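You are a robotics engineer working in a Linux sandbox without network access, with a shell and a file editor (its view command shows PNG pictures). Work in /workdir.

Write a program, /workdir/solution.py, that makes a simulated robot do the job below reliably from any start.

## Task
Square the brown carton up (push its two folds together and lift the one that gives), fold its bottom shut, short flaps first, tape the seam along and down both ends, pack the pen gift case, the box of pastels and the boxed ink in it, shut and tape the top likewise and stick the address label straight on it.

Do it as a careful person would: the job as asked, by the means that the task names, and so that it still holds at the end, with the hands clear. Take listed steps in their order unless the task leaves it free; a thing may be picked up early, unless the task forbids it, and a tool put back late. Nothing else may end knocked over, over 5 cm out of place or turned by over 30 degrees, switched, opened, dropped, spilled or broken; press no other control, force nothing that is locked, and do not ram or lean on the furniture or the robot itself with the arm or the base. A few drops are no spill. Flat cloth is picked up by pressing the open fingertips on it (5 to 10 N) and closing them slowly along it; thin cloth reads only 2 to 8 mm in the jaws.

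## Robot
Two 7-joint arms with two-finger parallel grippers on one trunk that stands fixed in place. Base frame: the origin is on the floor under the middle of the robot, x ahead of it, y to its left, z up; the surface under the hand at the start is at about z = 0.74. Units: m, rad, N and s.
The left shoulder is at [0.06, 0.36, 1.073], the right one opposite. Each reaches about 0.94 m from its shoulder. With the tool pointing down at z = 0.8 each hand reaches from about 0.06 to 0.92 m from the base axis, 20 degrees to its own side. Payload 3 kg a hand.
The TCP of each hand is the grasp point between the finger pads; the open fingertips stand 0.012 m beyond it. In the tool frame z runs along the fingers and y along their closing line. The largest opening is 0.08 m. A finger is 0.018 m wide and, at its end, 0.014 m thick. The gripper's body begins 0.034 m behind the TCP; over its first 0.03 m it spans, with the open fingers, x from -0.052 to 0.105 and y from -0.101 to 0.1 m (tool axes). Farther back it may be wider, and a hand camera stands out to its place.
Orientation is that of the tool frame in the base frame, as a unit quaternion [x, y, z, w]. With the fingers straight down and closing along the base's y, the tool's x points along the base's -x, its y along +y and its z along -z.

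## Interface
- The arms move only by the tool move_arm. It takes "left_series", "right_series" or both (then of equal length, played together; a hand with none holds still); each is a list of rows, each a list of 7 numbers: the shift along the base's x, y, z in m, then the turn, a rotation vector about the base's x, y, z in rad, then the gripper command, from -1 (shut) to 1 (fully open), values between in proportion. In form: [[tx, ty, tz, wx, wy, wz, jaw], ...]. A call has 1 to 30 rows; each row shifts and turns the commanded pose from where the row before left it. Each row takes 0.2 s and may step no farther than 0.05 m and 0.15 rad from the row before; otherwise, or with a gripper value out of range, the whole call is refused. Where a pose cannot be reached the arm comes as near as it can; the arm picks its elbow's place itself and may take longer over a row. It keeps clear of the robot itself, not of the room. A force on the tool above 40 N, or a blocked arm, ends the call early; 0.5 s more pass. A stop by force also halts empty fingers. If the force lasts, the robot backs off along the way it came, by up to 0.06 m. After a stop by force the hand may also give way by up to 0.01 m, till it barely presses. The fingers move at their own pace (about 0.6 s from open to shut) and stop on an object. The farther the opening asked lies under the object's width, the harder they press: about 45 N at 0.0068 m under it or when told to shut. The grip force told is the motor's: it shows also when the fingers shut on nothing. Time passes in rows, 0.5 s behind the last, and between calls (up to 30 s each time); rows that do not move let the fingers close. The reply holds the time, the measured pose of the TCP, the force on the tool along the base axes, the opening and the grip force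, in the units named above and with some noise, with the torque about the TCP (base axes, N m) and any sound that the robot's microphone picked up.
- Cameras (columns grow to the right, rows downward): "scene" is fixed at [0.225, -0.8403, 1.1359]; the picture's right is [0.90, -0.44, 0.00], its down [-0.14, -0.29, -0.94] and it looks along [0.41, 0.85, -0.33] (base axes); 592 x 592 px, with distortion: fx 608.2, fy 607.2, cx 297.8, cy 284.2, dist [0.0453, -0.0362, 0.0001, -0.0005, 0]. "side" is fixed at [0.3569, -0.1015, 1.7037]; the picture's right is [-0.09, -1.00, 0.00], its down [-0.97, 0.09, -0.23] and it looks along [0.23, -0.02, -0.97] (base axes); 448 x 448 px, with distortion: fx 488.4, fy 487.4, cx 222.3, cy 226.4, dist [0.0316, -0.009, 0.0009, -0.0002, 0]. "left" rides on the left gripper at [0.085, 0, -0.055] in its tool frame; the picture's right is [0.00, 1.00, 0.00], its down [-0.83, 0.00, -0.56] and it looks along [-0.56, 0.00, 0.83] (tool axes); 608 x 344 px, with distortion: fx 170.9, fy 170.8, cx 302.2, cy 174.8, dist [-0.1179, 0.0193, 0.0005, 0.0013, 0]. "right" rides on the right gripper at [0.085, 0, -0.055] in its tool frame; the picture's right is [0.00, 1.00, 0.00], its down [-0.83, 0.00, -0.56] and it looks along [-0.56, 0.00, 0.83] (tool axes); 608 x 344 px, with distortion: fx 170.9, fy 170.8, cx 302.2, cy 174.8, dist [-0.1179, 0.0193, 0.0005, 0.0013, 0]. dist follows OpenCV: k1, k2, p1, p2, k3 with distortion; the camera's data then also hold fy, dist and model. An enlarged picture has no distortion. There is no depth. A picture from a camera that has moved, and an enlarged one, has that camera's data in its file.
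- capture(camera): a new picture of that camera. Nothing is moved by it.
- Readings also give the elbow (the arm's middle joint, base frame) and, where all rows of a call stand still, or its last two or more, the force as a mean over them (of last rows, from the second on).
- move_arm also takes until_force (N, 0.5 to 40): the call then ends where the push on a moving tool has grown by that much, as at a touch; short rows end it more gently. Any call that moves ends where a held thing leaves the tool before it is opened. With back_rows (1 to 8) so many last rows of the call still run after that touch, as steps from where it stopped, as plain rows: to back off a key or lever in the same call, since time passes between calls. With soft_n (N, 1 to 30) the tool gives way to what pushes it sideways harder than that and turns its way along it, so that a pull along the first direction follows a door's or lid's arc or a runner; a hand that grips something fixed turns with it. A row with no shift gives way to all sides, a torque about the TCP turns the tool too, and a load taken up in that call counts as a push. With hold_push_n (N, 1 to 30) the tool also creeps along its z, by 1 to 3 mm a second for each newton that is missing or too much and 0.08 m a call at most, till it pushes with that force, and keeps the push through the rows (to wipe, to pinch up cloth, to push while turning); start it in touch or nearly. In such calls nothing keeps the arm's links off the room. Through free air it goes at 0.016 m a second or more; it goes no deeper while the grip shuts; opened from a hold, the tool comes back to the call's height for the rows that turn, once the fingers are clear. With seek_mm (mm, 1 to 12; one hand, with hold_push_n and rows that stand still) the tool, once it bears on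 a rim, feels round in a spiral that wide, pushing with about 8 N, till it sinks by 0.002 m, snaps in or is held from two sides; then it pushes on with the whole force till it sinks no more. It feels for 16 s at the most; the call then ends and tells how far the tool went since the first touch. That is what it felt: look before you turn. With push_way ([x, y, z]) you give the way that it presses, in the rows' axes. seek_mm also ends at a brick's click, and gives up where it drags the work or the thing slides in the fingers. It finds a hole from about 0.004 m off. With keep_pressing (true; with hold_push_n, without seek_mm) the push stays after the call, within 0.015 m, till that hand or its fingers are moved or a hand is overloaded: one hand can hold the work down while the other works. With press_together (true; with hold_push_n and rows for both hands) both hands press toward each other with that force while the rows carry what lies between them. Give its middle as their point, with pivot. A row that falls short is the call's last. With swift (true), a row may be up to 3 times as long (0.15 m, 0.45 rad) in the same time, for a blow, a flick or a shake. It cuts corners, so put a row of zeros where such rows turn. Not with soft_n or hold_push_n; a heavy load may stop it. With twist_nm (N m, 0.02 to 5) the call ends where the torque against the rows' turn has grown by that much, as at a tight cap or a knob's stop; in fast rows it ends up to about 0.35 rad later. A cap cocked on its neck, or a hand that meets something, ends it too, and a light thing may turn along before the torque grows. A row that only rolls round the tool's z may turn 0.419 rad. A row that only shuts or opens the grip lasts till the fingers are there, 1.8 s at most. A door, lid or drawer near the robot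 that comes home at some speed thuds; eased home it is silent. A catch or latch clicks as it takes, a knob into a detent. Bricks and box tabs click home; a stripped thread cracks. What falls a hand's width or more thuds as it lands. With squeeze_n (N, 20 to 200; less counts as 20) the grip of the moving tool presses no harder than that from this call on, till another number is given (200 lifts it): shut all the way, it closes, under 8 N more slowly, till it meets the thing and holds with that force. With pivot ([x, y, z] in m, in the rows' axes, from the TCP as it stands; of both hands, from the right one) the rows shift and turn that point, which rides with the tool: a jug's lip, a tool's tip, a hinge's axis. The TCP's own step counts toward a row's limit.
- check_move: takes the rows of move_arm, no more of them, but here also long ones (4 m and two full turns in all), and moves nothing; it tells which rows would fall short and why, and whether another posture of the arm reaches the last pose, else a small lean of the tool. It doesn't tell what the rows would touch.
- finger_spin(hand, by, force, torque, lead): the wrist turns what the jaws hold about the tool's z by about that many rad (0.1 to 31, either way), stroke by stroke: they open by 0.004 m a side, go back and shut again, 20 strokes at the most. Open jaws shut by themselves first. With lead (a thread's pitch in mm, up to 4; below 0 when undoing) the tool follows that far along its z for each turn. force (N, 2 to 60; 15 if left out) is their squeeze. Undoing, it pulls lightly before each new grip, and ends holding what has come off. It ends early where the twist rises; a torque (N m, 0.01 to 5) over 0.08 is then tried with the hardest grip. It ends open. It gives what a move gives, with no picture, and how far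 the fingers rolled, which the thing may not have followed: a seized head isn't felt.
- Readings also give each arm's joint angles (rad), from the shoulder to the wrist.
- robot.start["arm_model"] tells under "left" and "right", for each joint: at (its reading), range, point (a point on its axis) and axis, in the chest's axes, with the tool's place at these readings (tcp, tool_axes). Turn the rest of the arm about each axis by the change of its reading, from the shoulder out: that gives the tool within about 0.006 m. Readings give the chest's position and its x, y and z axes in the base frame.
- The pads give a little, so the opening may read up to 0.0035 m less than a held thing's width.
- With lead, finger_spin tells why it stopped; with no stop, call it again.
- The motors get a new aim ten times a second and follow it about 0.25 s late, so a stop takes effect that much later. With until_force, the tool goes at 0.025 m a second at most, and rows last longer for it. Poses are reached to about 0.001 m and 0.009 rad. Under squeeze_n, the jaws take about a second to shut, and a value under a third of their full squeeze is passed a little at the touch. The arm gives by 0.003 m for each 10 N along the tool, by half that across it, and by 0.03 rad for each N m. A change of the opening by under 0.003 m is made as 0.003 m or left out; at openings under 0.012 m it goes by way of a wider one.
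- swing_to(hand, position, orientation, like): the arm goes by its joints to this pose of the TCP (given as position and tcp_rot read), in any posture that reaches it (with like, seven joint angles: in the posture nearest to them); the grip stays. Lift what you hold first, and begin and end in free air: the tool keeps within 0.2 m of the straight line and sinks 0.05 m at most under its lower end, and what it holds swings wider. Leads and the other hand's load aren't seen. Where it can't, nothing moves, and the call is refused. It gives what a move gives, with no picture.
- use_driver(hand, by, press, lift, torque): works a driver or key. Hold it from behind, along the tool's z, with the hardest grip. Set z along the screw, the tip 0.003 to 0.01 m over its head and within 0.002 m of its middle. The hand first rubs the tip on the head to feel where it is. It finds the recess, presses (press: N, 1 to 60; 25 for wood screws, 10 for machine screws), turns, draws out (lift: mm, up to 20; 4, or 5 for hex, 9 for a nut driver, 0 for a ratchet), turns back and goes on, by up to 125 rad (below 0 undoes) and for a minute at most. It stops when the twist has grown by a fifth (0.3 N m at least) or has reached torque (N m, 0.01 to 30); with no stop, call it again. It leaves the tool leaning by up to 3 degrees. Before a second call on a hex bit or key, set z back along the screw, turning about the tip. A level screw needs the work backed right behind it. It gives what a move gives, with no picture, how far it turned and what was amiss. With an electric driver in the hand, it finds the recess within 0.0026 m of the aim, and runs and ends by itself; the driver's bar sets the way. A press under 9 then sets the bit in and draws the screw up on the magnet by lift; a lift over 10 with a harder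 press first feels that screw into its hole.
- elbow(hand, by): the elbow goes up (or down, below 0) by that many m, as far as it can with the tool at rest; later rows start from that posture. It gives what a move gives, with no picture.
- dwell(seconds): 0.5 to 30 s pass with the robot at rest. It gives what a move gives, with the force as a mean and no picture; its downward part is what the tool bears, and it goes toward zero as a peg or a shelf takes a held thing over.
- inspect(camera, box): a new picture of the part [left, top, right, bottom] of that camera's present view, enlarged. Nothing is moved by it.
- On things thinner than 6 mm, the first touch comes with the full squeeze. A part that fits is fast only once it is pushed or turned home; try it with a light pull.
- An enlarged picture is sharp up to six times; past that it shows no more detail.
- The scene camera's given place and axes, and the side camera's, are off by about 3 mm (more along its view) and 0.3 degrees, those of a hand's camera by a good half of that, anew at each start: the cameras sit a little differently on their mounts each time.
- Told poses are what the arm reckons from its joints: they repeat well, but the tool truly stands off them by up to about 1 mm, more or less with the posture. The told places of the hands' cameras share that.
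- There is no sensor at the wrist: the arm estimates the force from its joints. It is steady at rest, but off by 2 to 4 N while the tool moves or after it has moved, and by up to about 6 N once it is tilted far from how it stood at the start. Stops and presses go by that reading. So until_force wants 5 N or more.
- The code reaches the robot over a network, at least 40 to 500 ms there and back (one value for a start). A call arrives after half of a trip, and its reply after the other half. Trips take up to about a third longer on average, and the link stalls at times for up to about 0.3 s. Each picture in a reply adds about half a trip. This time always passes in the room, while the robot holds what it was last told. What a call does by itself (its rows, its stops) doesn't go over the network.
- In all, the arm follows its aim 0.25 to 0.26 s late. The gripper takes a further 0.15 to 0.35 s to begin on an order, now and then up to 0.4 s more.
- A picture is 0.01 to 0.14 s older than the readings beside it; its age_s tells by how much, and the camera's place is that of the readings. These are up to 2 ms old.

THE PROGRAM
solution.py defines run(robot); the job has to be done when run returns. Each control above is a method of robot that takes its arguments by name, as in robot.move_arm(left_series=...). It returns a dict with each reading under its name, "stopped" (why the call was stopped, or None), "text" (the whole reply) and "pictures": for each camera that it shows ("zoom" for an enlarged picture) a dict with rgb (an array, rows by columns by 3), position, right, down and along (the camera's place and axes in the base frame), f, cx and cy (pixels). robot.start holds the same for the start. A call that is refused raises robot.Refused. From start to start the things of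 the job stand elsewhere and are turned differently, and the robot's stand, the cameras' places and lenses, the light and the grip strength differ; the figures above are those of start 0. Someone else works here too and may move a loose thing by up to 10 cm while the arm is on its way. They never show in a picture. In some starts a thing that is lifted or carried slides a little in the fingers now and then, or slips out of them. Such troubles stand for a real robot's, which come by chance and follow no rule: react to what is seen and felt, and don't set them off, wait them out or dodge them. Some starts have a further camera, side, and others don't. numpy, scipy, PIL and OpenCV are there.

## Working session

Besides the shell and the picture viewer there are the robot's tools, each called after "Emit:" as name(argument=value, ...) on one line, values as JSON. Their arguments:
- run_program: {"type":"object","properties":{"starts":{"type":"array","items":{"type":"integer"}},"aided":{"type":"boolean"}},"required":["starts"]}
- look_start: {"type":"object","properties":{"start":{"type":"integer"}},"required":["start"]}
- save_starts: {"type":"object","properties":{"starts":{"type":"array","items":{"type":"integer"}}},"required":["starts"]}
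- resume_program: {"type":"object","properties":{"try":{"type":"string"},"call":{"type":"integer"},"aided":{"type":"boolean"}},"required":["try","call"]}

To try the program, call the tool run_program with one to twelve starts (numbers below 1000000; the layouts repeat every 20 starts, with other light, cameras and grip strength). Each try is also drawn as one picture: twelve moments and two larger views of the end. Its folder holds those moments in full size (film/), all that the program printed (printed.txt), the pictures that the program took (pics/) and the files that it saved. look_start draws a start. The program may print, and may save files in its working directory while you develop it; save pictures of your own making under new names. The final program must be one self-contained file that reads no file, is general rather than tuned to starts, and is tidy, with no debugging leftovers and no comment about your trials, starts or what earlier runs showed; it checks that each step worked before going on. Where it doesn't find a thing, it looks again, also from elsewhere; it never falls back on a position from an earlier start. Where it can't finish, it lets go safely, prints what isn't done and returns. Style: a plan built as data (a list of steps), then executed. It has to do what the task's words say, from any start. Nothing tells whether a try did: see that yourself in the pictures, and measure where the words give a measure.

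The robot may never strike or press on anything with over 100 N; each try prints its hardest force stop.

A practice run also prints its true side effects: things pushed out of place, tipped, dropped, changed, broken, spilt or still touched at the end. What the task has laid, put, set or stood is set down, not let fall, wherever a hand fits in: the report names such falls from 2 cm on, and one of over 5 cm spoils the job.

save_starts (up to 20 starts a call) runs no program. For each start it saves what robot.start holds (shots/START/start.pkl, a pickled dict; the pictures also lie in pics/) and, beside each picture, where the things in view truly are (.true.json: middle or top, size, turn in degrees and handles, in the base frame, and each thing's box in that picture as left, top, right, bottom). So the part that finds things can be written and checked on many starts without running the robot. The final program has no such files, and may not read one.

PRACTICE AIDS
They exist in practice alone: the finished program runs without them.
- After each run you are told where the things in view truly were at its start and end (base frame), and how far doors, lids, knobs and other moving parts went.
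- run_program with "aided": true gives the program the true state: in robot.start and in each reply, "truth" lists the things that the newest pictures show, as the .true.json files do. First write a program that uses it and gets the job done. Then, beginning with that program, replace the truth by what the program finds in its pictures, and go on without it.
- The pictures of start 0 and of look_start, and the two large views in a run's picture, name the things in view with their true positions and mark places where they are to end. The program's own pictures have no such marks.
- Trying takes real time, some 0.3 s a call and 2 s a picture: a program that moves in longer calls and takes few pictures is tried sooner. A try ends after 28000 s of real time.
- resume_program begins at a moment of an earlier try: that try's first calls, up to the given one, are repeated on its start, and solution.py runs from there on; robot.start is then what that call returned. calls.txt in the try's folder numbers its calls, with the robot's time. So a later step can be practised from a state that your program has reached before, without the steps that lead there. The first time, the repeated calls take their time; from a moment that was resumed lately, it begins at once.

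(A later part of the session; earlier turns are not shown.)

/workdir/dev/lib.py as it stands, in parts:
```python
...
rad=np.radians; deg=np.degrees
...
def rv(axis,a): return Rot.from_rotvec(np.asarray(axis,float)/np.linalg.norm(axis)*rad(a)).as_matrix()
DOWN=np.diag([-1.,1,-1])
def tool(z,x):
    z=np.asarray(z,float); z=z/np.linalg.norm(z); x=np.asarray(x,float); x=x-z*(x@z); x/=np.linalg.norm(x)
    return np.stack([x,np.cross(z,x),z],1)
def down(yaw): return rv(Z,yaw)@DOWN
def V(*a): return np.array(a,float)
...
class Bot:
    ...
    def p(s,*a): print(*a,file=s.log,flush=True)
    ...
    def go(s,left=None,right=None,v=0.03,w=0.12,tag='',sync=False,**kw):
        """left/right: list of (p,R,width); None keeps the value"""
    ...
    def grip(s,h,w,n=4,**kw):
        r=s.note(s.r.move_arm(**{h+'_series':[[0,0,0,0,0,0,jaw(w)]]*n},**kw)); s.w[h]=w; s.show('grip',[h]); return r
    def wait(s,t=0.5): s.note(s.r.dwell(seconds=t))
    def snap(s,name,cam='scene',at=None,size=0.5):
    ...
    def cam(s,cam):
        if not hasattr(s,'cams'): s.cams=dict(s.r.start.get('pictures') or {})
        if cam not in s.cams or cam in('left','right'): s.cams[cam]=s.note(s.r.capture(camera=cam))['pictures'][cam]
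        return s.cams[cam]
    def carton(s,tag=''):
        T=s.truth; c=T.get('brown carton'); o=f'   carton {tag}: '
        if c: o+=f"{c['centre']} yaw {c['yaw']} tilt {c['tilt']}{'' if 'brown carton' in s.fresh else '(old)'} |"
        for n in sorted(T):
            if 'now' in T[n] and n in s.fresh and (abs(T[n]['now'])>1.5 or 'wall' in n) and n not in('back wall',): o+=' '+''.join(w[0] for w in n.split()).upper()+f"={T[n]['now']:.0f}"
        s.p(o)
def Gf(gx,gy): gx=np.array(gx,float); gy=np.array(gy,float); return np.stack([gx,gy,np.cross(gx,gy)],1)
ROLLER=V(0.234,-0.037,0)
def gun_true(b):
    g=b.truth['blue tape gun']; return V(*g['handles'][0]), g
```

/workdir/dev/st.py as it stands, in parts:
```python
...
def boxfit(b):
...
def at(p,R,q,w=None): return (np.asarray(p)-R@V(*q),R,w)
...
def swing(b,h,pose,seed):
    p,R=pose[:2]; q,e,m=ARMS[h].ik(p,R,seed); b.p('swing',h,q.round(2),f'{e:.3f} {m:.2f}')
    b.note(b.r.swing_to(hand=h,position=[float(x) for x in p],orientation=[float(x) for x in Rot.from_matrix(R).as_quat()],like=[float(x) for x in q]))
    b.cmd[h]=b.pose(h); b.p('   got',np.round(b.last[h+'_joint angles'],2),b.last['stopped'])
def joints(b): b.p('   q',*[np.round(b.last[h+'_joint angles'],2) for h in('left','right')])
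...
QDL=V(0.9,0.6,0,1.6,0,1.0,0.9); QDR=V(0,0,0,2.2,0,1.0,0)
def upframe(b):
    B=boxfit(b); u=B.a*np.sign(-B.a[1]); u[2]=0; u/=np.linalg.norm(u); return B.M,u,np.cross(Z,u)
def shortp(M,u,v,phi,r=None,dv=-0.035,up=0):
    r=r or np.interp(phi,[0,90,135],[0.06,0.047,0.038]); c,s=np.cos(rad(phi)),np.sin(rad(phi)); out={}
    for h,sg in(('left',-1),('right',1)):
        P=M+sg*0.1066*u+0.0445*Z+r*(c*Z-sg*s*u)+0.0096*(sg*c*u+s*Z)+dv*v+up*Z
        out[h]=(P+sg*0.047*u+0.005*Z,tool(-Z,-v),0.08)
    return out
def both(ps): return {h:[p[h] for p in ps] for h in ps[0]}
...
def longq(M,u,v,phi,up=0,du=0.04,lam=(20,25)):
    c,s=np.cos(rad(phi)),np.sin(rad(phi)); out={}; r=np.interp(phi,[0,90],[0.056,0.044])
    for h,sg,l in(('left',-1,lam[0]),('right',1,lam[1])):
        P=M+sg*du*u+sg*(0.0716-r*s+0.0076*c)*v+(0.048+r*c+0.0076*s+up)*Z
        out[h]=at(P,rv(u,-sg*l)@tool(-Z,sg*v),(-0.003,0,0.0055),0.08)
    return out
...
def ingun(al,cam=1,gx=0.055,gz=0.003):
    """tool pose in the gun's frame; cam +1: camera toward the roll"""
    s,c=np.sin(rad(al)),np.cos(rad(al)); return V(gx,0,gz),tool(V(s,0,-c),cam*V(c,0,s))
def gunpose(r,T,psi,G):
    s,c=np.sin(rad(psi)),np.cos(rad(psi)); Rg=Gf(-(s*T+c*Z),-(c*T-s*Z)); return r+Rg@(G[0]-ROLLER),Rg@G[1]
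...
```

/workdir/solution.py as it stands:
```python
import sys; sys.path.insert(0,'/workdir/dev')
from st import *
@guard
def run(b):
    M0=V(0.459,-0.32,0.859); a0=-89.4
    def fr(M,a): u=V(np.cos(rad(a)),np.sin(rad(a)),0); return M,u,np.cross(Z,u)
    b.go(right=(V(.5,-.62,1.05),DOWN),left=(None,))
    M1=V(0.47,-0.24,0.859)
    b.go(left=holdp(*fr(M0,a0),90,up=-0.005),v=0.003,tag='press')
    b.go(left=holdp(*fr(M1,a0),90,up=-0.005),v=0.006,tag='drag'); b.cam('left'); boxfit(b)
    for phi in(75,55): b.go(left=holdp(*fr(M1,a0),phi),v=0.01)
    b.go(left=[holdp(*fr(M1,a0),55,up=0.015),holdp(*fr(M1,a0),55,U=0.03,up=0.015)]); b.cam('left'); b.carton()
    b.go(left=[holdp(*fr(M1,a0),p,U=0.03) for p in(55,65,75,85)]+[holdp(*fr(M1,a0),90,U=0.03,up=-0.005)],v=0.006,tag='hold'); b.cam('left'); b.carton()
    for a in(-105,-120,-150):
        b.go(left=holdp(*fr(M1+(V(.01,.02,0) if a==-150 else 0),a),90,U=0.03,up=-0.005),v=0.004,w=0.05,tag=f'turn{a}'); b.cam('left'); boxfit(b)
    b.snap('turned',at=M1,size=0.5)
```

```bash
cd /workdir; cat tmp/ks.py; for r in 045 050; do cat runs/${r}*/log.txt | cut -c1-170 | head -60; done; python3 dev/lay.py | head -40
```

```text
import sys; sys.path.insert(0,'/workdir/dev')
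from st import *
from arm import balls,gap
from multiprocessing import Pool
A=ARMS['right']; L=ARMS['left']
def ev(a):
    x,y,top,be,al,p1=a; T=V(np.cos(rad(be)),np.sin(rad(be)),0); G=ingun(al,-1,0.06); C=V(x,y,top)
    way=[(-.12,-.05,p1),(-.095,.012,p1),(0,.012,5),(.1,.012,25),(.12,0,60),(.12,-.05,62),(.125,-.06,42)]
    ps=[gunpose(C+s*T+z*Z,T,psi,G) for s,z,psi in way]
    q,e,m=A.ik(*ps[2],[0,.3,0.1,1.9,.8,1.7,.5]); o=A.track(q,ps[1::-1])[::-1]+A.track(q,ps[2:])
    if max(r[1] for r in o)>2e-3: return -1,0,0
    m=min(min(r[2] for r in o),min(r[0][5] for r in o),min(r[0][3]-0.45 for r in o)); n=-np.cross(Z,T); g=[]
    for ah,idx,sg in((0.04,(0,1),1),(-0.04,(3,4,5,6),-1)):
        R=rv(T,-0*5)@tool(-Z,sg*T); ql,e,_=L.ik(C+ah*T+0.012*Z,R,QDL)
        if e>2e-3: return -2,0,0
        g.append(min(gap(balls(L,ql),balls(A,o[i][0])) for i in idx))
    return m,g[0],g[1]
if __name__=='__main__':
    with Pool(2) as p:
        for al,p1 in((0,-15),):
          print('y=-.15 | -.22 | -.3 ; x=.42 .48 .55  (margin/gapA/gapB cm)')
          for be in(185,195,205,215,225,235):
            cs=[(x,y,top,be,al,p1) for y in(-.15,-.22,-.3) for x in(.42,.48,.55) for top in(.909,.839)]
            r=np.array(p.map(ev,cs)).reshape(9,2,3).min(1); print(be,' '.join(f'{a:4.1f}/{b*100:2.0f}/{c*100:2.0f}'+(' |' if i%3==2 else '') for i,(a,b,c) in enumerate(r)),flush=True)
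   q [ 0.79  0.69  0.25  1.5  -0.11  0.84 -0.52] [-2.17  0.92  1.76  2.18 -0.76  0.85 -3.48]
via [ 0.51 -0.58  1.08]
swing right [-2.09  0.79  1.72  2.08 -0.28  1.31 -2.73] 0.000 0.77
   got [-2.08  0.83  1.72  2.07 -0.3   1.32 -2.71] None
via [ 0.45 -0.57  1.08]
swing right [-1.19 -0.05  0.42  2.13  0.58  1.61 -2.42] 0.000 0.91
refused
via [ 0.44 -0.61  1.08]
swing right [-1.06 -0.1   0.15  2.26  0.85  1.46 -1.66] 0.000 0.78
   got [-1.05 -0.1   0.14  2.26  0.85  1.45 -1.67] None
swing right [-0.9  -0.05 -0.1   2.41  1.43  1.24 -1.37] 0.000 0.63
   got [-1.07 -0.05  0.07  2.41  1.43  1.24 -1.38] None
   q [ 0.79  0.69  0.25  1.5  -0.11  0.84 -0.52] [-1.07 -0.05  0.07  2.41  1.43  1.24 -1.38]
[302] hopped |L 459,-260,922 e0,0,0 0d F0,2,12 |R 459,-680,1055 e0,0,0 0d F0,2,-6 o22.1/41
   carton : [0.387, -0.32, 0.859] yaw -89.0 tilt 90 | BBF=90 BTF=2 FBF=90 LBF=92 LW=89 RBF=92
[304] re |L 459,-260,922 e0,0,5 0d F-1,4,19
   carton : [0.387, -0.32, 0.859] yaw -89.0 tilt 90 | BBF=90 BTF=2 FBF=90 LBF=92 LW=89 RBF=92
[307]  |R 459,-616,940 e0,0,0 0d F0,3,-6 o22.1/42
[310] touch |R 459,-604,940 e0,0,0 0d F0,-1,-6 o22.1/42 STOP row 9 (right hand): F changed by as much as was 
a -0.12357681261361331
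[311] press |R 459,-603,940 e0,-1,0 1d F0,-4,-5 o22.1/42
   carton : [0.388, -0.32, 0.859] yaw -89.0 tilt 90 | BBF=86 BTF=2 FBF=87 LBF=92 LW=89 RBF=92
[316] up |R 459,-603,965 e1,-1,0 1d F-1,-2,-8 o22.1/42 heard:rip
[318] up |R 459,-603,992 e0,-1,0 1d F0,-2,-7 o22.1/42 heard:rip
   carton : [0.388, -0.32, 0.859] yaw -89.0 tilt 90 | BBF=87 BTF=2 FBF=87 LBF=92 LW=89 RBF=92
[328] corner |R 459,-526,1076 e1,-2,3 0d F2,-6,2 o22.1/42
[331] seam |R 458,-489,1079 e1,-3,5 1d F2,-11,6 o22.1/42
   carton : [0.389, -0.286, 0.859] yaw -89.0 tilt 90 | BBF=88 FBF=88 LBF=91 LW=90 RBF=92 RW=90
   q [ 0.79  0.69  0.25  1.5  -0.11  0.85 -0.52] [-0.79 -0.68  0.37  2.86  1.79  0.74 -1.6 ]
[('blue tape gun', {'name': 'blue tape gun', 'centre': [0.462, -0.491, 1.032], 'size': [0.307, 0.125, 0.058], 'yaw': 92.0, 'tilt': 90, 'foot_top_z': [0.866, 1.197], 'hand
[372] start |L 599,-71,893 e0,0,0 0d F0,2,-1 |R 459,-195,1060 e0,0,0 0d F-1,2,-5 o22.1/42
[375] look |L 577,-98,975 e0,0,0 0d F0,0,-2
   carton : [0.388, -0.32, 0.859] yaw -89.0 tilt 90 | BBF=90 BTF=2 FBF=90 LBF=92 LW=89 RBF=92
[380] up |R 454,-218,1108 e-1,0,-1 1d F0,1,-5 o22.1/42
   carton : [0.388, -0.32, 0.859] yaw -89.0 tilt 90 | BBF=90 BTF=2 FBF=90 LBF=92 LW=89 RBF=92
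   q [ 0.2   0.72  0.55  1.4   0.15  1.28 -1.93] [-0.34 -0.83  1.01  2.75  2.05  0.06 -1.09]
[385] lean |R 454,-272,1074 e-2,0,-1 0d F1,2,-5 o22.1/42
   carton : [0.388, -0.32, 0.859] yaw -89.0 tilt 90 | BBF=90 FBF=90 LBF=92 LW=89 RBF=92 RW=89
   q [ 0.2   0.72  0.55  1.4   0.15  1.28 -1.93] [-0.42 -0.91  0.86  2.91  2.3   0.46 -1.2 ]
[389] lean |R 455,-273,1038 e-1,-1,-1 0d F0,3,-6 o22.1/42 heard:snap
   carton : [0.388, -0.32, 0.859] yaw -89.0 tilt 90 | BBF=90 FBF=90 LBF=92 LW=89 RBF=92 RW=89
   q [ 0.2   0.72  0.55  1.4   0.15  1.28 -1.93] [-0.47 -0.83  0.83  2.97  2.5   0.67 -1.26]
(1190, 1500, 3)
```

View /workdir/tmp/v.png

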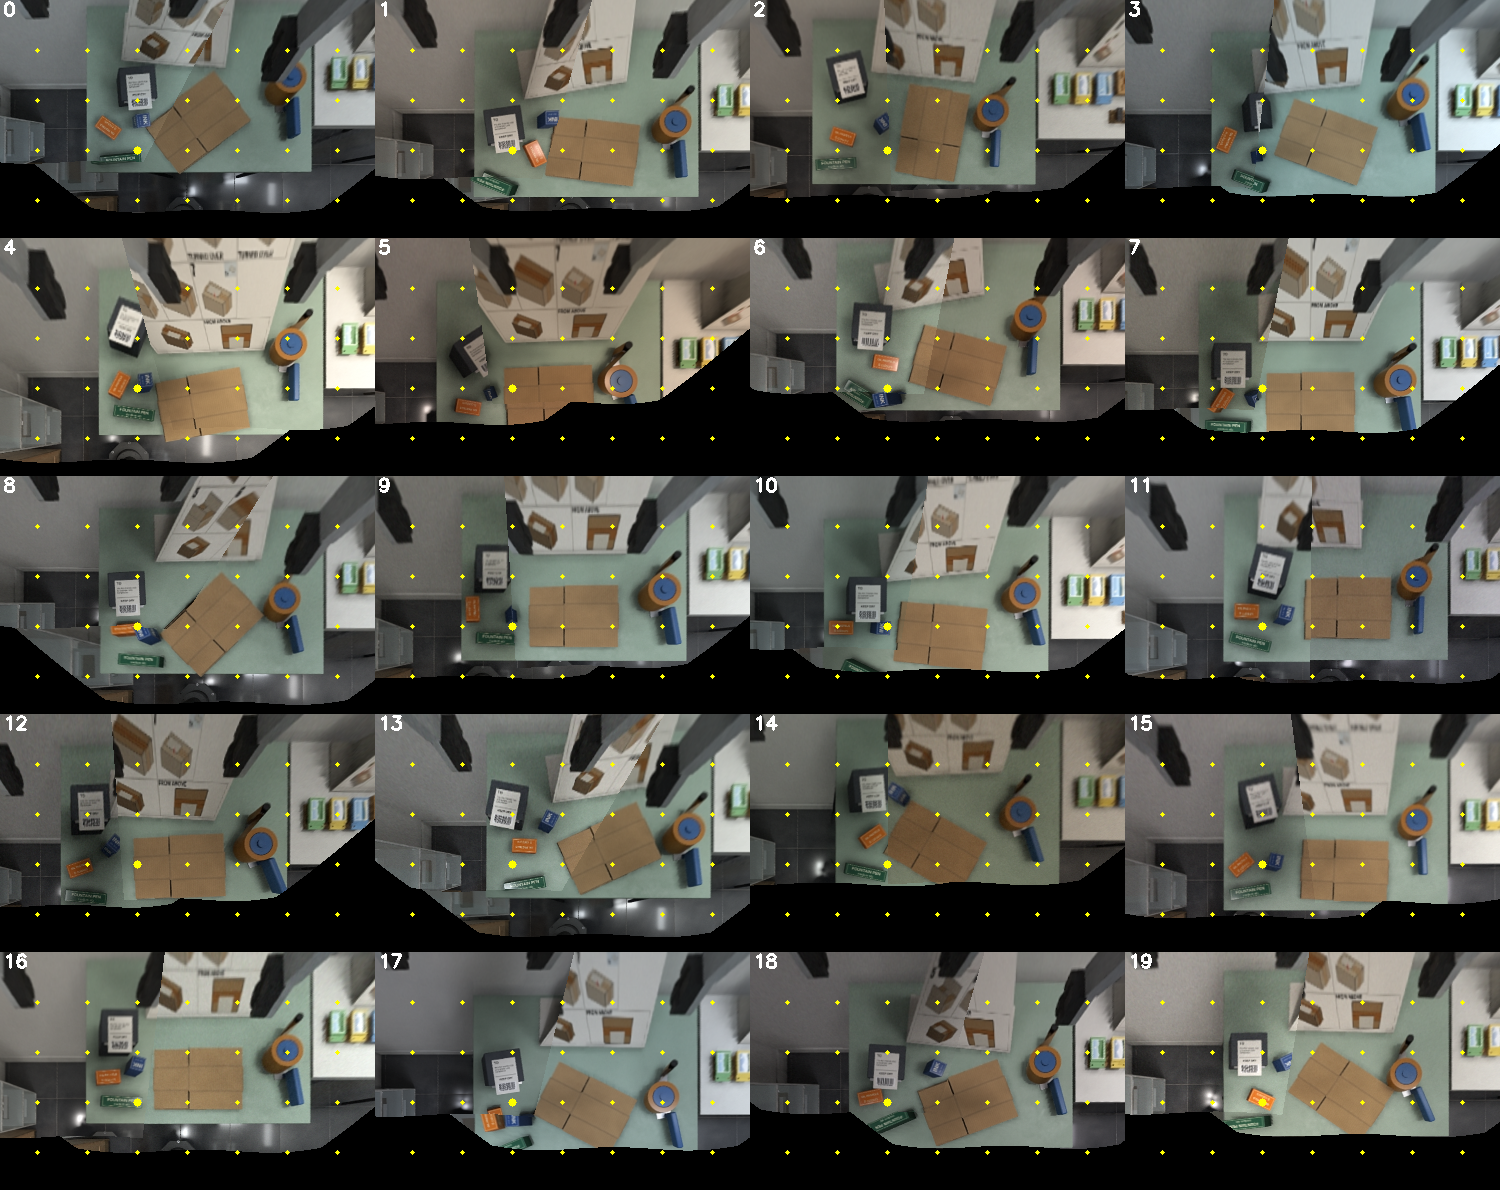

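```bash
cd /workdir; cat runs/045*/solution.py; cat runs/033*/solution.py; cat runs/032*/solution.py; tail -5 runs/031*/calls.txt | cut -c1-200
```

```text
import sys; sys.path.insert(0,'/workdir/dev')
from st import *
@guard
def run(b):
    M=V(0.459,-0.32,0.859); u=V(0.01,-1,0); G=ingun(30); T=-u; top=M[2]+0.0496
    P=lambda a,z,psi:gunpose(V(M[0],M[1],top)+a*T+z*Z,T,psi,G)
    joints(b)
    hops(b,'right',P(-0.2,0.06,-50),V(-0.8,0.1,0,2.6,1.7,1.2,-1.7),1.08); joints(b)
    b.show('hopped'); b.cam('left'); b.carton()
    if b.last['right_opening']<0.01: raise Abort
    b.go(left=(b.cmd['left'][0]-0.005*Z,),tag='re'); b.cam('left'); b.carton()
    b.go(right=P(-0.135,-0.055,-50),v=0.015); b.snap('pre',at=M+0.12*u,size=0.35)
    b.go(right=P(-0.11,-0.055,-50),v=0.002,until_force=5,tag='touch')
    a=(b.cmd['right'][0]-P(0,-0.055,-50)[0])@T; b.p('a',a)
    b.go(right=P(a+0.003,-0.055,-50),tag='press'); b.wait(1); b.carton()
    b.go(right=P(a+0.003,-0.03,-50),v=0.004,tag='up')
    b.go(right=P(a+0.003,-0.003,-50),v=0.004,tag='up'); b.snap('up',at=M+0.12*u,size=0.25); b.carton()
    b.go(right=[P(-0.108-0.0095*np.cos(t),0.0095*np.sin(t),-50+deg(t)/3) for t in rad(V(20,45,70,90))],v=0.003,w=0.05,tag='corner')
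    b.go(right=P(-0.07,0.0095,-20),v=0.004,tag='seam'); b.snap('seam',at=M+0.1*u+0.03*Z,size=0.25); b.carton(); joints(b)
    b.p([ (k,b.truth[k]) for k in b.truth if 'tape' in k])
import sys; sys.path.insert(0,'/workdir/dev')
from st import *
@guard
def run(b):
    M,u,v=upframe(b); P=lambda *a,**k:longp(M,u,v,*a,**k)
    b.go(**shortp(M,u,v,0,up=0.06))
    b.go(**P(-12,up=0.06,du=0.11),tag='over'); b.go(**P(-12,up=0.04)); b.go(**P(-12),v=0.01,tag='beside'); joints(b)
    for a0,a1 in((0,15),(20,35),(40,60),(65,90)):
        b.go(**both([P(a) for a in np.arange(a0,a1+1,5)]),v=0.005,w=0.05,tag=f'to{a1}'); b.snap(f'to{a1}',at=M+0.08*Z,size=0.4); b.carton()
import sys; sys.path.insert(0,'/workdir/dev')
from st import *
@guard
def run(b):
    M,u,v=upframe(b); P=lambda *a,**k:shortp(M,u,v,*a,**k)
    top=P(-15,up=0.08); swing(b,'left',top['left'],QDL); swing(b,'right',top['right'],QDR)
    b.go(**top); b.go(**P(-12),v=0.02,tag='beside')
    for a0,a1 in((0,50),(0,90),(30,115),(40,135)):
        b.go(**both([P(a) for a in np.arange(a0,a1+1,5)]),v=0.01,tag=f'to{a1}'); b.snap(f'to{a1}',at=M+0.08*Z,size=0.4); b.carton()
        b.go(**both([P(a) for a in np.arange(a1,-1,-10)]),v=0.01,tag='back'); b.carton()
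    b.wait(10); b.snap('rest',at=M+0.08*Z,size=0.4); b.carton()
47 106.6 s inspect
48 108.9 s move_arm
49 110.7 s move_arm
50 112.8 s move_arm
51 113.2 s inspect
```

```bash
cd /workdir; cat >> dev/st.py <<'EOF'
def dirs(be): u=V(np.cos(rad(be)),np.sin(rad(be)),0); return u,np.cross(Z,u)
def frameT(b,be=205):
    B=boxfit(b); u=B.a*np.sign(B.a@dirs(be)[0]); u[2]=0; u/=np.linalg.norm(u); b.p('   bearing',round(deg(np.arctan2(u[1],u[0]))%360,1)); return B.M,u,np.cross(Z,u)
def pinchturn(b,M,u,v,to,be):
    P=lambda M,u,v,up=0,w=0.05:(M+0.1066*u+(0.0445+0.07-0.015+up)*Z,tool(-Z,-v),w)
    b.go(right=[P(M,u,v,0.06),P(M,u,v)],v=0.02,tag='on'); b.grip('right',0,n=6,squeeze_n=20); b.cam('right'); b.carton()
    M1=V(to[0],to[1],M[2]); a0=deg(np.arctan2(u[1],u[0]))%360
    b.go(right=[P(M+(M1-M)*t,*dirs(a0+(be-a0)*t),0.002,0) for t in np.linspace(0,1,6)],v=0.008,w=0.06,tag='turn'); b.cam('right'); b.carton()
    b.go(right=P(M1,*dirs(be),0,0)); b.grip('right',0.04,squeeze_n=200); b.go(right=P(M1,*dirs(be),0.08,0.04)); b.cam('right'); b.carton()
def shorts(b,M,u,v,top=160,hold=0):
    P=lambda *a,**k:shortp(M,u,v,*a,**k)
    b.go(**P(-15,up=0.08),tag='over'); b.go(**P(-12),v=0.02,tag='beside'); joints(b)
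    b.go(**both([P(a) for a in np.arange(0,136,9)]),v=0.01,tag='to135')
    b.go(**both([P(a) for a in np.linspace(140,top,5)]),v=0.002,until_force=10,tag='more'); b.cam('left'); b.carton()
    if hold: b.wait(hold)
    b.go(**both([P(a) for a in np.arange(135,39,-12)]+[P(0,up=0.08)]),v=0.015,tag='back'); b.cam('left'); b.carton()
def longs(b,M,u,v,a0=-15):
    P=lambda *a,**k:longq(M,u,v,*a,**k)
    top=P(a0,up=0.08,du=0.08); b.go(**top,tag='over'); joints(b)
    b.go(**P(a0,up=0.04)); b.go(**P(a0),v=0.01,tag='beside'); joints(b)
    b.go(**both([P(a) for a in np.arange(a0+5,91,5)]),v=0.008,w=0.05,tag='to90'); b.cam('left'); b.carton(); joints(b); b.wait(8)
    b.go(**both([P(a) for a in np.arange(80,29,-10)]+[P(20,up=0.06),P(0,up=0.08,du=0.1)]),v=0.015,tag='off'); b.cam('left'); b.carton()
EOF
cat > solution.py <<'EOF'
import sys; sys.path.insert(0,'/workdir/dev')
from st import *
@guard
def run(b):
    M,u,v=upframe(b); top=shortp(M,u,v,-15,up=0.1)
    swing(b,'left',(V(.5,.05,1.05),DOWN),QDL); swing(b,'right',top['right'],QDR)
    pinchturn(b,M,u,v,(0.48,-0.22),205)
    M,u,v=frameT(b); b.snap('turned',at=M,size=0.5)
    shorts(b,M,u,v)
    M,u,v=frameT(b); b.snap('shorts',at=M,size=0.5)
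EOF
```

```text
(no output)
```

Emit:
resume_program(try="031", call=51, aided=true)

```text
refused: try: one of 044_start15, 045_start15, 046_start15, 047_start15, 048_start15, 049_start15, 050_start15, 051_start15, 052_start15, 053_start15, 054_start15, 055_start15
```

```bash
cd /workdir; dev/see
```

```text
/workdir/runs/055_start15
[270]  |L 459,-260,922 e0,0,0 0d F0,1,12 |R 529,-522,1048 e29,98,-2 117d F0,2,0
[271] press |L 459,-260,922 e1,-2,6 0d F0,1,20
[275] drag |L 470,-180,924 e1,-1,8 1d F-4,4,24
   box M[ 0.47  -0.258  0.891] a[ 0.01 -0.89  0.45] b[ 1.    0.01 -0.02] th88.1 3e-06
[277]  |L 469,-178,930 e0,0,-4 0d F-1,2,3
[278]  |L 469,-178,943 e0,0,-7 0d F2,1,-2
[280]  |L 470,-267,958 e0,1,-7 0d F0,2,-1
   carton : [0.386, -0.293, 0.859] yaw -99.0 tilt 90 | BBF=53 FBF=53 LBF=91 LW=89 RBF=92 RW=89
[283] hold |L 472,-268,922 e2,0,6 0d F0,5,18
   carton : [0.387, -0.293, 0.859] yaw -99.0 tilt 90 | BBF=90 BTF=3 FBF=90 LBF=91 LW=88 RBF=92 RW=88
[286] turn-105 |L 463,-270,922 e0,-3,6 1d F1,-3,17
   box M[ 0.451 -0.304  0.859] a[-0.17 -0.99 -0.  ] b[ 0.99 -0.17 -0.  ] th87.2 3e-06
[289] turn-120 |L 456,-268,922 e0,-3,6 1d F0,-3,19
   box M[ 0.445 -0.3    0.859] a[-0.22 -0.98 -0.  ] b[ 0.98 -0.22  0.  ] th87.2 2e-06
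[292] turn-150 |L 453,-237,921 e-2,-3,6 1d F-4,-3,20
   box M[ 0.432 -0.262  0.859] a[-0.59 -0.81  0.  ] b[ 0.81 -0.59 -0.  ] th87.3 2e-06
```

```bash
cd /workdir; sed -n '49,53p' runs/055*/calls.txt
```

```text
49 110.8 s move_arm
50 112.8 s move_arm
51 113.3 s inspect
52 113.8 s capture
53 117.9 s swing_to
```

Emit:
resume_program(try="055_start15", call=51, aided=true)

```text
start 15: the program ran to its end; ended at 160 s after 21 calls; force stops 0; side effects: none; picture: runs/056_start15/film.png
truly, at the start (base frame, m): brown carton middle [0.477, -0.254, 0.742], turned -92.0 degrees; pen gift case middle [0.391, 0.054, 0.753], turned -81.0 degrees; brown carton inside top [0.435, -0.253, 0.813], turned -92.0 degrees; box of pastels middle [0.493, 0.088, 0.752], turned -50.0 degrees; boxed ink middle [0.499, -0.033, 0.766], turned 167.0 degrees; address label middle [0.676, 0.021, 0.815], turned -76.0 degrees; brown carton back top flap middle [0.555, -0.398, 0.751], turned to 0.0 degrees (shut 90.0, open 0.0); brown carton right top flap middle [0.55, -0.432, 0.744], turned to -0.0 degrees (shut 90.0, open 0.0); brown carton back wall middle [0.471, -0.394, 0.751], turned to 178.0 degrees (shut 90.0, open 0.0); brown carton right wall middle [0.47, -0.429, 0.744], turned to 2.0 degrees (shut 90.0, open 0.0); blue tape gun middle [0.609, -0.6, 0.769], turned 2.0 degrees; label feeder middle [0.702, 0.027, 0.777], turned -76.0 degrees; brown carton back bottom flap middle [0.388, -0.391, 0.751], turned to 0.0 degrees (shut 90.0, open 0.0); brown carton right bottom flap middle [0.39, -0.426, 0.744], turned to -0.0 degrees (shut 90.0, open 0.0); brown carton front top flap middle [0.561, -0.258, 0.742], turned to 0.0 degrees (shut 90.0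, open 0.0); carton leaflet middle [0.791, -0.285, 0.873], turned -90.0 degrees
truly, at the end (base frame, m): brown carton middle [0.433, -0.146, 0.859], turned -146.0 degrees; pen gift case middle [0.391, 0.054, 0.753], turned -81.0 degrees; brown carton inside top [0.473, -0.205, 0.901], turned -146.0 degrees; box of pastels middle [0.493, 0.088, 0.752], turned -50.0 degrees; boxed ink middle [0.497, -0.028, 0.766], turned 168.0 degrees; address label middle [0.676, 0.021, 0.815], turned -76.0 degrees; brown carton right bottom flap middle [0.413, -0.246, 0.906], turned to 86.0 degrees (shut 90.0, open 0.0); brown carton left bottom flap middle [0.53, -0.166, 0.905], turned to 86.5 degrees (shut 90.0, open 0.0); brown carton front bottom flap middle [0.433, -0.146, 0.943], turned to 0.1 degrees (shut 90.0, open 0.0); brown carton left wall middle [0.56, -0.147, 0.859], turned to 88.7 degrees (shut 90.0, open 0.0); brown carton right wall middle [0.383, -0.266, 0.859], turned to 88.7 degrees (shut 90.0, open 0.0); brown carton back bottom flap middle [0.51, -0.267, 0.943], turned to 0.0 degrees (shut 90.0, open 0.0); brown carton back wall middle [0.51, -0.267, 0.859], turned to 91.3 degrees (shut 90.0, open 0.0); brown carton left top flap middle [0.56, -0.147, 0.779], turned to 0.0 degrees (shut 90.0, open 0.0); brown carton right top flap middle [0.383, -0.266, 0.779], turned to -0.0 degrees (shut 90.0, open 0.0); label feeder middle [0.702, 0.027, 0.777], turned -76.0 degrees
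truly, parts that move: brown carton back top flap turns from 90 (shut) to 0 (open) degrees: 0 at the start, 0 to 0.2 on the way, 0.1 at the end; brown carton right top flap turns from 90 (shut) to 0 (open) degrees: -0 at the start, -0 to -0 on the way, -0 at the end; brown carton back wall turns from 90 (shut) to 0 (open) degrees: 178 at the start, 45 to 178 on the way, 91.3 at the end; brown carton right wall turns from 90 (shut) to 0 (open) degrees: 2 at the start, 2 to 135 on the way, 88.7 at the end; brown carton back bottom flap turns from 90 (shut) to 0 (open) degrees: 0 at the start, 0 to 0 on the way, 0 at the end; brown carton right bottom flap turns from 90 (shut) to 0 (open) degrees: -0 at the start, -0.7 to 157.3 on the way, 86 at the end; brown carton front top flap turns from 90 (shut) to 0 (open) degrees: 0 at the start, 0 to 1.1 on the way, 1.1 at the end; brown carton left wall turns from 90 (shut) to 0 (open) degrees: 2 at the start, 2 to 135 on the way, 88.7 at the end
```

```bash
cd /workdir; dev/see
```

```text
/workdir/runs/056_start15
   box M[ 0.459 -0.32   0.859] a[ 0.01 -1.   -0.  ] b[1.   0.01 0.  ] th89.7 2e-06
swing left [ 0.71 -0.01 -0.09  2.13 -0.    1.01  0.61] 0.000 0.90
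   got [ 0.54 -0.01  0.07  2.13  0.    1.02  0.61] None
swing right [-0.18 -0.48 -0.18  2.57 -0.09  1.05 -0.3 ] 0.000 0.47
   got [-0.18 -0.48 -0.17  2.57 -0.09  1.04 -0.3 ] None
[124] on |R 460,-427,959 e0,0,0 0d F-1,2,-1
[129] grip |R 460,-427,959 e0,0,0 0d F0,2,-1 o3.4/22
   carton : [0.386, -0.32, 0.859] yaw -89.0 tilt 90 | LW=90 RW=90
[136] turn |R 383,-265,960 e0,0,0 0d F0,0,-2 o3.4/22
   carton : [0.441, -0.141, 0.86] yaw -146.0 tilt 90 | LW=82 RW=82
[137]  |R 383,-265,959 e0,0,0 0d F0,0,-2 o3.4/21
[139] grip |R 383,-265,959 e0,0,0 0d F0,0,-1
[141]  |R 383,-266,1039 e-1,0,1 0d F0,1,-2
   carton : [0.442, -0.141, 0.859] yaw -146.0 tilt 90 | LW=82 RW=82
   box M[ 0.472 -0.206  0.859] a[-0.83 -0.55  0.  ] b[ 0.55 -0.83 -0.  ] th81.7 2e-06
   bearing 213.4
[145] over |L 602,-78,1044 e0,0,0 0d F1,2,-2 |R 304,-275,1044 e0,0,0 0d F-1,2,-1
[146] beside |L 599,-81,965 e-1,-1,-1 0d F-2,1,-1 |R 306,-274,965 e0,-1,0 0d F0,0,-1
   q [ 0.55  0.56  0.17  1.56 -0.1   1.03 -0.25] [-0.28 -1.03  0.76  3.03  0.73  1.11  0.79]
[151] to135 |L 550,-113,889 e-3,-3,1 1d F-3,-2,0 |R 354,-242,890 e1,1,1 1d F3,3,1
[154] more |L 562,-106,878 e-2,-2,2 1d F-1,-2,1 |R 344,-248,877 e1,0,1 1d F2,2,2
   carton : [0.433, -0.146, 0.859] yaw -147.0 tilt 90 | LBF=158 LW=89 RBF=157 RW=89
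[158] back |L 589,-86,1048 e0,0,0 0d F-2,2,-1 |R 317,-267,1049 e0,-1,1 0d F0,1,-2
   carton : [0.433, -0.146, 0.859] yaw -146.0 tilt 90 | LBF=86 LW=89 RBF=86 RW=89
   box M[ 0.471 -0.206  0.859] a[-0.83 -0.56  0.  ] b[ 0.56 -0.83  0.  ] th88.6 1e-06
   bearing 213.9
```

```bash
cd /workdir; cat >> dev/st.py <<'EOF'
def pinchlong(b,M,u,v,to,be,h='right'):
    sg=1 if h=='right' else -1
    P=lambda M,u,v,up=0,w=0.05:(M+sg*0.0716*v+(0.048+0.07-0.018+up)*Z,tool(-Z,u),w)
    b.go(**{h:[P(M,u,v,0.06),P(M,u,v)]},v=0.02,tag='on'); b.grip(h,0,n=6,squeeze_n=20)
    M1=V(to[0],to[1],M[2]); a0=deg(np.arctan2(u[1],u[0]))%360
    b.go(**{h:[P(M+(M1-M)*t,*dirs(a0+(be-a0)*t),0.0,0) for t in np.linspace(0,1,6)]},v=0.008,w=0.06,tag='turn'); b.cam(h); boxfit(b); b.carton()
    b.grip(h,0.04,squeeze_n=200); b.go(**{h:P(M1,*dirs(be),0.08,0.04)}); b.cam(h); b.carton()
EOF
cat > solution.py <<'EOF'
import sys; sys.path.insert(0,'/workdir/dev')
from st import *
@guard
def run(b):
    b.cam('left'); M,u,v=frameT(b)
    b.go(left=(V(.5,.1,1.08),DOWN))
    pinchlong(b,M,u,v,(0.47,-0.27),260)
    M,u,v=frameT(b,260)
    pinchlong(b,M,u,v,(0.5,-0.2),205)
    M,u,v=frameT(b)
    longs(b,M,u,v)
    M,u,v=frameT(b); b.snap('longs',at=M,size=0.5)
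EOF
```

```text
(no output)
```

Emit:
resume_program(try="056_start15", call=72, aided=true)

```text
start 15: the program ran to its end; ended at 224 s after 26 calls; force stops 0; side effects: none; picture: runs/057_start15/film.png
truly, at the start (base frame, m): brown carton middle [0.477, -0.254, 0.742], turned -92.0 degrees; pen gift case middle [0.391, 0.054, 0.753], turned -81.0 degrees; brown carton inside top [0.435, -0.253, 0.813], turned -92.0 degrees; box of pastels middle [0.493, 0.088, 0.752], turned -50.0 degrees; boxed ink middle [0.499, -0.033, 0.766], turned 167.0 degrees; address label middle [0.676, 0.021, 0.815], turned -76.0 degrees; brown carton back top flap middle [0.555, -0.398, 0.751], turned to 0.0 degrees (shut 90.0, open 0.0); brown carton right top flap middle [0.55, -0.432, 0.744], turned to -0.0 degrees (shut 90.0, open 0.0); brown carton back wall middle [0.471, -0.394, 0.751], turned to 178.0 degrees (shut 90.0, open 0.0); brown carton right wall middle [0.47, -0.429, 0.744], turned to 2.0 degrees (shut 90.0, open 0.0); blue tape gun middle [0.609, -0.6, 0.769], turned 2.0 degrees; label feeder middle [0.702, 0.027, 0.777], turned -76.0 degrees; brown carton back bottom flap middle [0.388, -0.391, 0.751], turned to 0.0 degrees (shut 90.0, open 0.0); brown carton right bottom flap middle [0.39, -0.426, 0.744], turned to -0.0 degrees (shut 90.0, open 0.0); brown carton front top flap middle [0.561, -0.258, 0.742], turned to 0.0 degrees (shut 90.0, open 0.0); carton leaflet middle [0.791, -0.285, 0.873], turned -90.0 degrees
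truly, at the end (base frame, m): brown carton middle [0.473, -0.133, 0.859], turned -156.0 degrees; pen gift case middle [0.391, 0.054, 0.753], turned -81.0 degrees; brown carton inside top [0.502, -0.199, 0.901], turned -156.0 degrees; box of pastels middle [0.493, 0.088, 0.752], turned -50.0 degrees; boxed ink middle [0.497, -0.028, 0.766], turned 168.0 degrees; address label middle [0.676, 0.021, 0.815], turned -76.0 degrees; brown carton back bottom flap middle [0.515, -0.24, 0.929], turned to 52.8 degrees (shut 90.0, open 0.0); brown carton front bottom flap middle [0.484, -0.159, 0.929], turned to 52.8 degrees (shut 90.0, open 0.0); brown carton right bottom flap middle [0.435, -0.23, 0.904], turned to 88.4 degrees (shut 90.0, open 0.0); brown carton left bottom flap middle [0.564, -0.17, 0.904], turned to 88.4 degrees (shut 90.0, open 0.0); brown carton right wall middle [0.402, -0.243, 0.859], turned to 88.0 degrees (shut 90.0, open 0.0); brown carton left wall middle [0.598, -0.157, 0.859], turned to 88.0 degrees (shut 90.0, open 0.0); brown carton back wall middle [0.527, -0.266, 0.859], turned to 92.0 degrees (shut 90.0, open 0.0); brown carton right top flap middle [0.402, -0.243, 0.779], turned to -0.0 degrees (shut 90.0, open 0.0); brown carton left top flap middle [0.598, -0.157, 0.779], turned to 0.0 degrees (shut 90.0, open 0.0); brown carton back top flap middle [0.526, -0.266, 0.775], turned to 0.7 degrees (shut 90.0, open 0.0)
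truly, parts that move: brown carton back top flap turns from 90 (shut) to 0 (open) degrees: 0 at the start, 0 to 0.9 on the way, 0.7 at the end; brown carton right top flap turns from 90 (shut) to 0 (open) degrees: -0 at the start, -0 to -0 on the way, -0 at the end; brown carton back wall turns from 90 (shut) to 0 (open) degrees: 178 at the start, 90.2 to 178 on the way, 92 at the end; brown carton right wall turns from 90 (shut) to 0 (open) degrees: 2 at the start, 2 to 89.8 on the way, 88 at the end; brown carton back bottom flap turns from 90 (shut) to 0 (open) degrees: 0 at the start, -0.1 to 90.3 on the way, 52.8 at the end; brown carton right bottom flap turns from 90 (shut) to 0 (open) degrees: -0 at the start, -0.7 to 157.3 on the way, 88.4 at the end; brown carton front top flap turns from 90 (shut) to 0 (open) degrees: 0 at the start, 0 to 1.1 on the way, 0.3 at the end; brown carton left bottom flap turns from 90 (shut) to 0 (open) degrees: 0 at the start, 0 to 158.3 on the way, 88.4 at the end
```

```bash
cd /workdir; dev/see; tail -2 runs/056*/calls.txt; tail -2 runs/057*/calls.txt
```

```text
/workdir/runs/057_start15
   box M[ 0.471 -0.206  0.859] a[-0.83 -0.56  0.  ] b[ 0.56 -0.83  0.  ] th88.6 1e-06
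   bearing 213.9
[163]  |L 499,101,1080 e-1,1,0 0d F0,1,-2
[168] on |R 511,-266,959 e0,0,0 0d F-2,2,-1
[172] grip |R 511,-266,959 e0,0,0 0d F-2,2,-1 o3.4/22
[176] turn |R 541,-282,959 e1,0,0 0d F-2,0,-1 o3.4/21
   box M[ 0.471 -0.267  0.859] a[-0.18 -0.98 -0.  ] b[ 0.98 -0.18  0.  ] th87.3 2e-06
   carton : [0.401, -0.251, 0.859] yaw -100.0 tilt 90 | LBF=86 LW=87 RBF=86 RW=87
[179] grip |R 541,-282,959 e1,1,0 0d F-1,0,-1
[181]  |R 541,-282,1040 e0,1,1 0d F0,1,-2
   carton : [0.401, -0.252, 0.859] yaw -100.0 tilt 90 | LBF=86 LW=87 RBF=86 RW=87
   box M[ 0.471 -0.267  0.859] a[-0.18 -0.98 -0.  ] b[ 0.98 -0.18 -0.  ] th87.4 3e-06
   bearing 259.9
[183] on |R 542,-280,960 e1,0,1 0d F0,0,-1
[188] grip |R 542,-280,960 e1,0,1 0d F0,0,-2 o3.4/21
[193] turn |R 531,-264,960 e0,0,1 0d F-1,-1,-2 o3.4/22
   box M[ 0.5   -0.199  0.859] a[-0.91 -0.42 -0.  ] b[ 0.42 -0.91  0.  ] th87.9 2e-06
   carton : [0.472, -0.133, 0.859] yaw -155.0 tilt 90 | LBF=86 LW=88 RBF=86 RW=88
[196] grip |R 531,-264,960 e0,1,1 0d F-1,-1,-2
[197]  |R 531,-265,1040 e0,0,1 0d F-1,1,-2
   carton : [0.472, -0.133, 0.859] yaw -155.0 tilt 90 | LBF=86 LW=88 RBF=86 RW=88
   box M[ 0.5   -0.2    0.859] a[-0.91 -0.42 -0.  ] b[ 0.42 -0.91  0.  ] th88.0 2e-06
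   bearing 204.7
[202] over |L 533,-76,1044 e1,1,0 0d F-1,0,-1 |R 470,-322,1043 e1,0,1 0d F-1,0,-2
   q [ 0.53  0.18  0.21  2.02  0.16  0.63 -0.53] [-0.17 -0.26  0.1   2.42  0.43  1.23 -2.27]
[203]  |L 495,-93,1003 e0,1,0 0d F-1,0,-2 |R 506,-305,1004 e1,1,1 0d F-1,1,-2
[204] beside |L 495,-93,964 e-1,1,0 0d F-1,-1,-2 |R 505,-305,963 e1,1,1 0d F0,1,-2
   q [ 0.57  0.26  0.23  2.15  0.14  0.42 -0.47] [-0.14 -0.03  0.13  2.4   0.47  1.03 -2.3 ]
[210] to90 |L 523,-153,923 e0,0,5 0d F0,0,7 |R 479,-245,923 e2,1,5 1d F2,0,6
   carton : [0.473, -0.134, 0.859] yaw -156.0 tilt 90 | BBF=90 FBF=90 LBF=90 LW=88 RBF=90 RW=88
   q [ 0.67  0.49  0.17  1.91  0.08  0.42 -0.4 ] [-0.06 -0.01  0.2   2.5   0.56  0.86 -2.26]
[223] off |L 556,-80,1048 e1,1,0 0d F0,1,-3 |R 445,-317,1048 e1,0,1 0d F-1,1,-1
   carton : [0.473, -0.133, 0.859] yaw -156.0 tilt 90 | BBF=53 FBF=53 LBF=88 LW=88 RBF=88 RW=88
   box M[ 0.5   -0.2    0.859] a[-0.92 -0.4  -0.  ] b[ 0.4  -0.92  0.  ] th88.1 2e-06
   bearing 203.8
71 158.8 s capture
72 159.4 s inspect
97 223.4 s capture
98 224.0 s inspect
```

```bash
cd /workdir; sed -i 's/ROLLER=V(0.234/ROLLER=V(0.239/' dev/lib.py; cat >> dev/st.py <<'EOF'
def holdT(M,u,v,phi,U,up=0,lam=8,r=0.052):
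    c,s=np.cos(rad(phi)),np.sin(rad(phi)); w=2*(0.0716-r*s+0.0016*c)
    return at(M+U*u+(0.048+r*c+0.0016*s+up)*Z,rv(v,lam*np.sign(U))@tool(-Z,u),(0,0,0.012),min(w,0.08))
def takegun2(b,G):
    for k in range(3):
        o,g=gun_true(b); Rg=rv(Z,g['yaw']); p=o+Rg@G[0]; R=Rg@G[1]; b.p('gun',o,g['yaw'])
        b.go(right=[(p+(0.2 if k==0 else 0.08)*Z,R,0.06),(p+0.05*Z,)],tag='gun'); b.go(right=(p,),v=0.01); b.grip('right',0,n=6)
        if b.go(right=(p+0.03*Z,),v=0.006)['stopped'] or b.go(right=(p+0.2*Z,),v=0.01,tag='lifted')['stopped']: b.cam('right'); continue
        return
EOF
cat > solution.py <<'EOF'
import sys; sys.path.insert(0,'/workdir/dev')
from st import *
@guard
def run(b):
    M=V(0.5,-0.2,0.859); u,v=dirs(203.8); T=u; top=M[2]+0.0496; G=ingun(0,-1,0.06,0)
    P=lambda a,z,psi,s=0:gunpose(V(M[0],M[1],top)+a*T+z*Z+s*v,T,psi,G)
    b.go(left=(V(.5,.1,1.08),DOWN),right=[(V(.5,-.55,1.05),down(60)),(V(.55,-.6,1.0),DOWN)]); b.cam('right')
    takegun2(b,G); joints(b)
    b.go(right=(b.cmd['right'][0]+0.15*Z,),v=0.02)
    b.go(right=P(-0.12,0.03,-15,0.2),v=0.02,w=0.08,tag='upright'); joints(b)
    H=lambda *a,**k:holdT(M,u,v,*a,**k)
    b.go(left=[H(40,0.04,up=0.05),H(40,0.04,up=0.01)],tag='above')
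    b.go(left=[H(a,0.04) for a in np.arange(45,91,5)]+[H(90,0.04,up=-0.005)],v=0.005,tag='hold')
    hold=dict(left=(None,))
    b.go(right=[P(-0.145,0.02,-15,0.1),P(-0.145,0,-15),P(-0.135,-0.055,-15)],v=0.015,**hold,tag='pre'); joints(b)
    b.snap('pre',at=M,size=0.6); b.cam('left'); b.carton(); b.p(b.truth.get('blue tape gun'))
EOF
```

```text
(no output)
```

Emit:
resume_program(try="057_start15", call=98, aided=true)

```text
start 15: the program ran to its end; ended at 262 s after 15 calls; force stops 0; side effects: parcel back bottom is still touched; parcel front bottom is still touched; picture: runs/058_start15/film.png
truly, at the start (base frame, m): brown carton middle [0.477, -0.254, 0.742], turned -92.0 degrees; pen gift case middle [0.391, 0.054, 0.753], turned -81.0 degrees; brown carton inside top [0.435, -0.253, 0.813], turned -92.0 degrees; box of pastels middle [0.493, 0.088, 0.752], turned -50.0 degrees; boxed ink middle [0.499, -0.033, 0.766], turned 167.0 degrees; address label middle [0.676, 0.021, 0.815], turned -76.0 degrees; brown carton back top flap middle [0.555, -0.398, 0.751], turned to 0.0 degrees (shut 90.0, open 0.0); brown carton right top flap middle [0.55, -0.432, 0.744], turned to -0.0 degrees (shut 90.0, open 0.0); brown carton back wall middle [0.471, -0.394, 0.751], turned to 178.0 degrees (shut 90.0, open 0.0); brown carton right wall middle [0.47, -0.429, 0.744], turned to 2.0 degrees (shut 90.0, open 0.0); blue tape gun middle [0.609, -0.6, 0.769], turned 2.0 degrees; label feeder middle [0.702, 0.027, 0.777], turned -76.0 degrees; brown carton back bottom flap middle [0.388, -0.391, 0.751], turned to 0.0 degrees (shut 90.0, open 0.0); brown carton right bottom flap middle [0.39, -0.426, 0.744], turned to -0.0 degrees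 (shut 90.0, open 0.0); brown carton front top flap middle [0.561, -0.258, 0.742], turned to 0.0 degrees (shut 90.0, open 0.0); carton leaflet middle [0.791, -0.285, 0.873], turned -90.0 degrees
truly, at the end (base frame, m): brown carton middle [0.473, -0.133, 0.859], turned -156.0 degrees; pen gift case middle [0.391, 0.054, 0.753], turned -81.0 degrees; brown carton inside top [0.502, -0.199, 0.901], turned -156.0 degrees; box of pastels middle [0.493, 0.088, 0.752], turned -50.0 degrees; boxed ink middle [0.497, -0.028, 0.766], turned 168.0 degrees; address label middle [0.676, 0.021, 0.815], turned -76.0 degrees; brown carton right bottom flap middle [0.435, -0.23, 0.903], turned to 90.0 degrees (shut 90.0, open 0.0); brown carton back bottom flap middle [0.512, -0.234, 0.907], turned to 90.0 degrees (shut 90.0, open 0.0); brown carton front bottom flap middle [0.487, -0.166, 0.907], turned to 90.3 degrees (shut 90.0, open 0.0); brown carton right wall middle [0.402, -0.243, 0.859], turned to 88.0 degrees (shut 90.0, open 0.0); brown carton back wall middle [0.527, -0.266, 0.859], turned to 92.0 degrees (shut 90.0, open 0.0); brown carton left bottom flap middle [0.564, -0.17, 0.903], turned to 90.0 degrees (shut 90.0, open 0.0); brown carton right top flap middle [0.402, -0.243, 0.779], turned to -0.0 degrees (shut 90.0, open 0.0); brown carton left wall middle [0.597, -0.157, 0.859], turned to 88.0 degrees (shut 90.0, open 0.0); brown carton back top flap middle [0.526, -0.266, 0.775], turned to 0.9 degrees (shut 90.0, open 0.0); brown carton front top flap middle [0.473, -0.134, 0.775], turned to 0.8 degrees (shut 90.0, open 0.0)
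truly, parts that move: brown carton back top flap turns from 90 (shut) to 0 (open) degrees: 0 at the start, 0 to 0.9 on the way, 0.9 at the end; brown carton right top flap turns from 90 (shut) to 0 (open) degrees: -0 at the start, -0 to -0 on the way, -0 at the end; brown carton back wall turns from 90 (shut) to 0 (open) degrees: 178 at the start, 91.3 to 178 on the way, 92 at the end; brown carton right wall turns from 90 (shut) to 0 (open) degrees: 2 at the start, 2 to 88.7 on the way, 88 at the end; brown carton back bottom flap turns from 90 (shut) to 0 (open) degrees: 0 at the start, -0.1 to 90.3 on the way, 90 at the end; brown carton right bottom flap turns from 90 (shut) to 0 (open) degrees: -0 at the start, -0 to 90 on the way, 90 at the end; brown carton front top flap turns from 90 (shut) to 0 (open) degrees: 0 at the start, 0 to 1.1 on the way, 0.8 at the end; brown carton left bottom flap turns from 90 (shut) to 0 (open) degrees: 86.5 at the start, 86.3 to 90 on the way, 90 at the end
```

```bash
cd /workdir; dev/see; tail -1 runs/058*/calls.txt
```

```text
/workdir/runs/058_start15
[229]  |L 500,99,1080 e0,-1,0 0d F0,1,-1 |R 550,-601,999 e0,-1,-1 0d F-1,1,0
gun [ 0.516 -0.621  0.769] 2.0
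[232] gun |R 576,-620,818 e1,-1,-1 0d F-1,0,-1
[234]  |R 576,-619,769 e0,0,0 0d F-1,0,-1
[237] grip |R 575,-619,768 e-1,0,-1 0d F-2,0,3 o22.1/42
[239]  |R 576,-619,798 e0,0,-1 0d F0,1,-7 o22.1/42
[243] lifted |R 576,-619,968 e0,0,-1 0d F-1,2,-6 o22.1/42
   q [ 0.48 -0.12  0.06  2.18  0.01  1.07  0.53] [-0.58  0.21  0.12  2.08 -0.04  0.85 -0.48]
[246]  |R 576,-619,1105 e0,0,0 0d F-1,0,-1 o0.0/29 STOP row 8 (right hand): the held thing left the tool heard:thud
[249] upright |R 668,-462,1104 e-97,-161,2 59d F1,2,-1 o0.0/29
   q [ 0.48 -0.12  0.06  2.18  0.01  1.07  0.53] [-0.37  1.03  0.23  0.43  0.29  2.4   0.52]
[253] above |L 462,-218,970 e0,-1,0 1d F0,2,0
[256] hold |L 461,-219,922 e0,-2,6 1d F1,2,10
[261] pre |L 461,-219,922 e0,-2,6 1d F1,3,9 |R 601,-273,1018 e-98,-161,2 59d F-1,2,-2 o0.0/29
   q [ 0.84  0.63  0.18  1.57 -0.3   0.94  1.59] [-0.23  0.44  0.24  1.64  0.42  1.7   0.48]
   carton : [0.473, -0.133, 0.859] yaw -156.0 tilt 90 | BBF=90 FBF=90 LBF=90 LW=88 RBF=90 RW=88
{'name': 'blue tape gun', 'centre': [0.525, -0.645, 0.769], 'size': [0.307, 0.125, 0.058], 'yaw': 15.0, 'tilt': 0, 'foot_top_z': [0.74, 0.798], 'handles': [[0.439, -0.686, 0.769]]}
113 262.0 s capture
```

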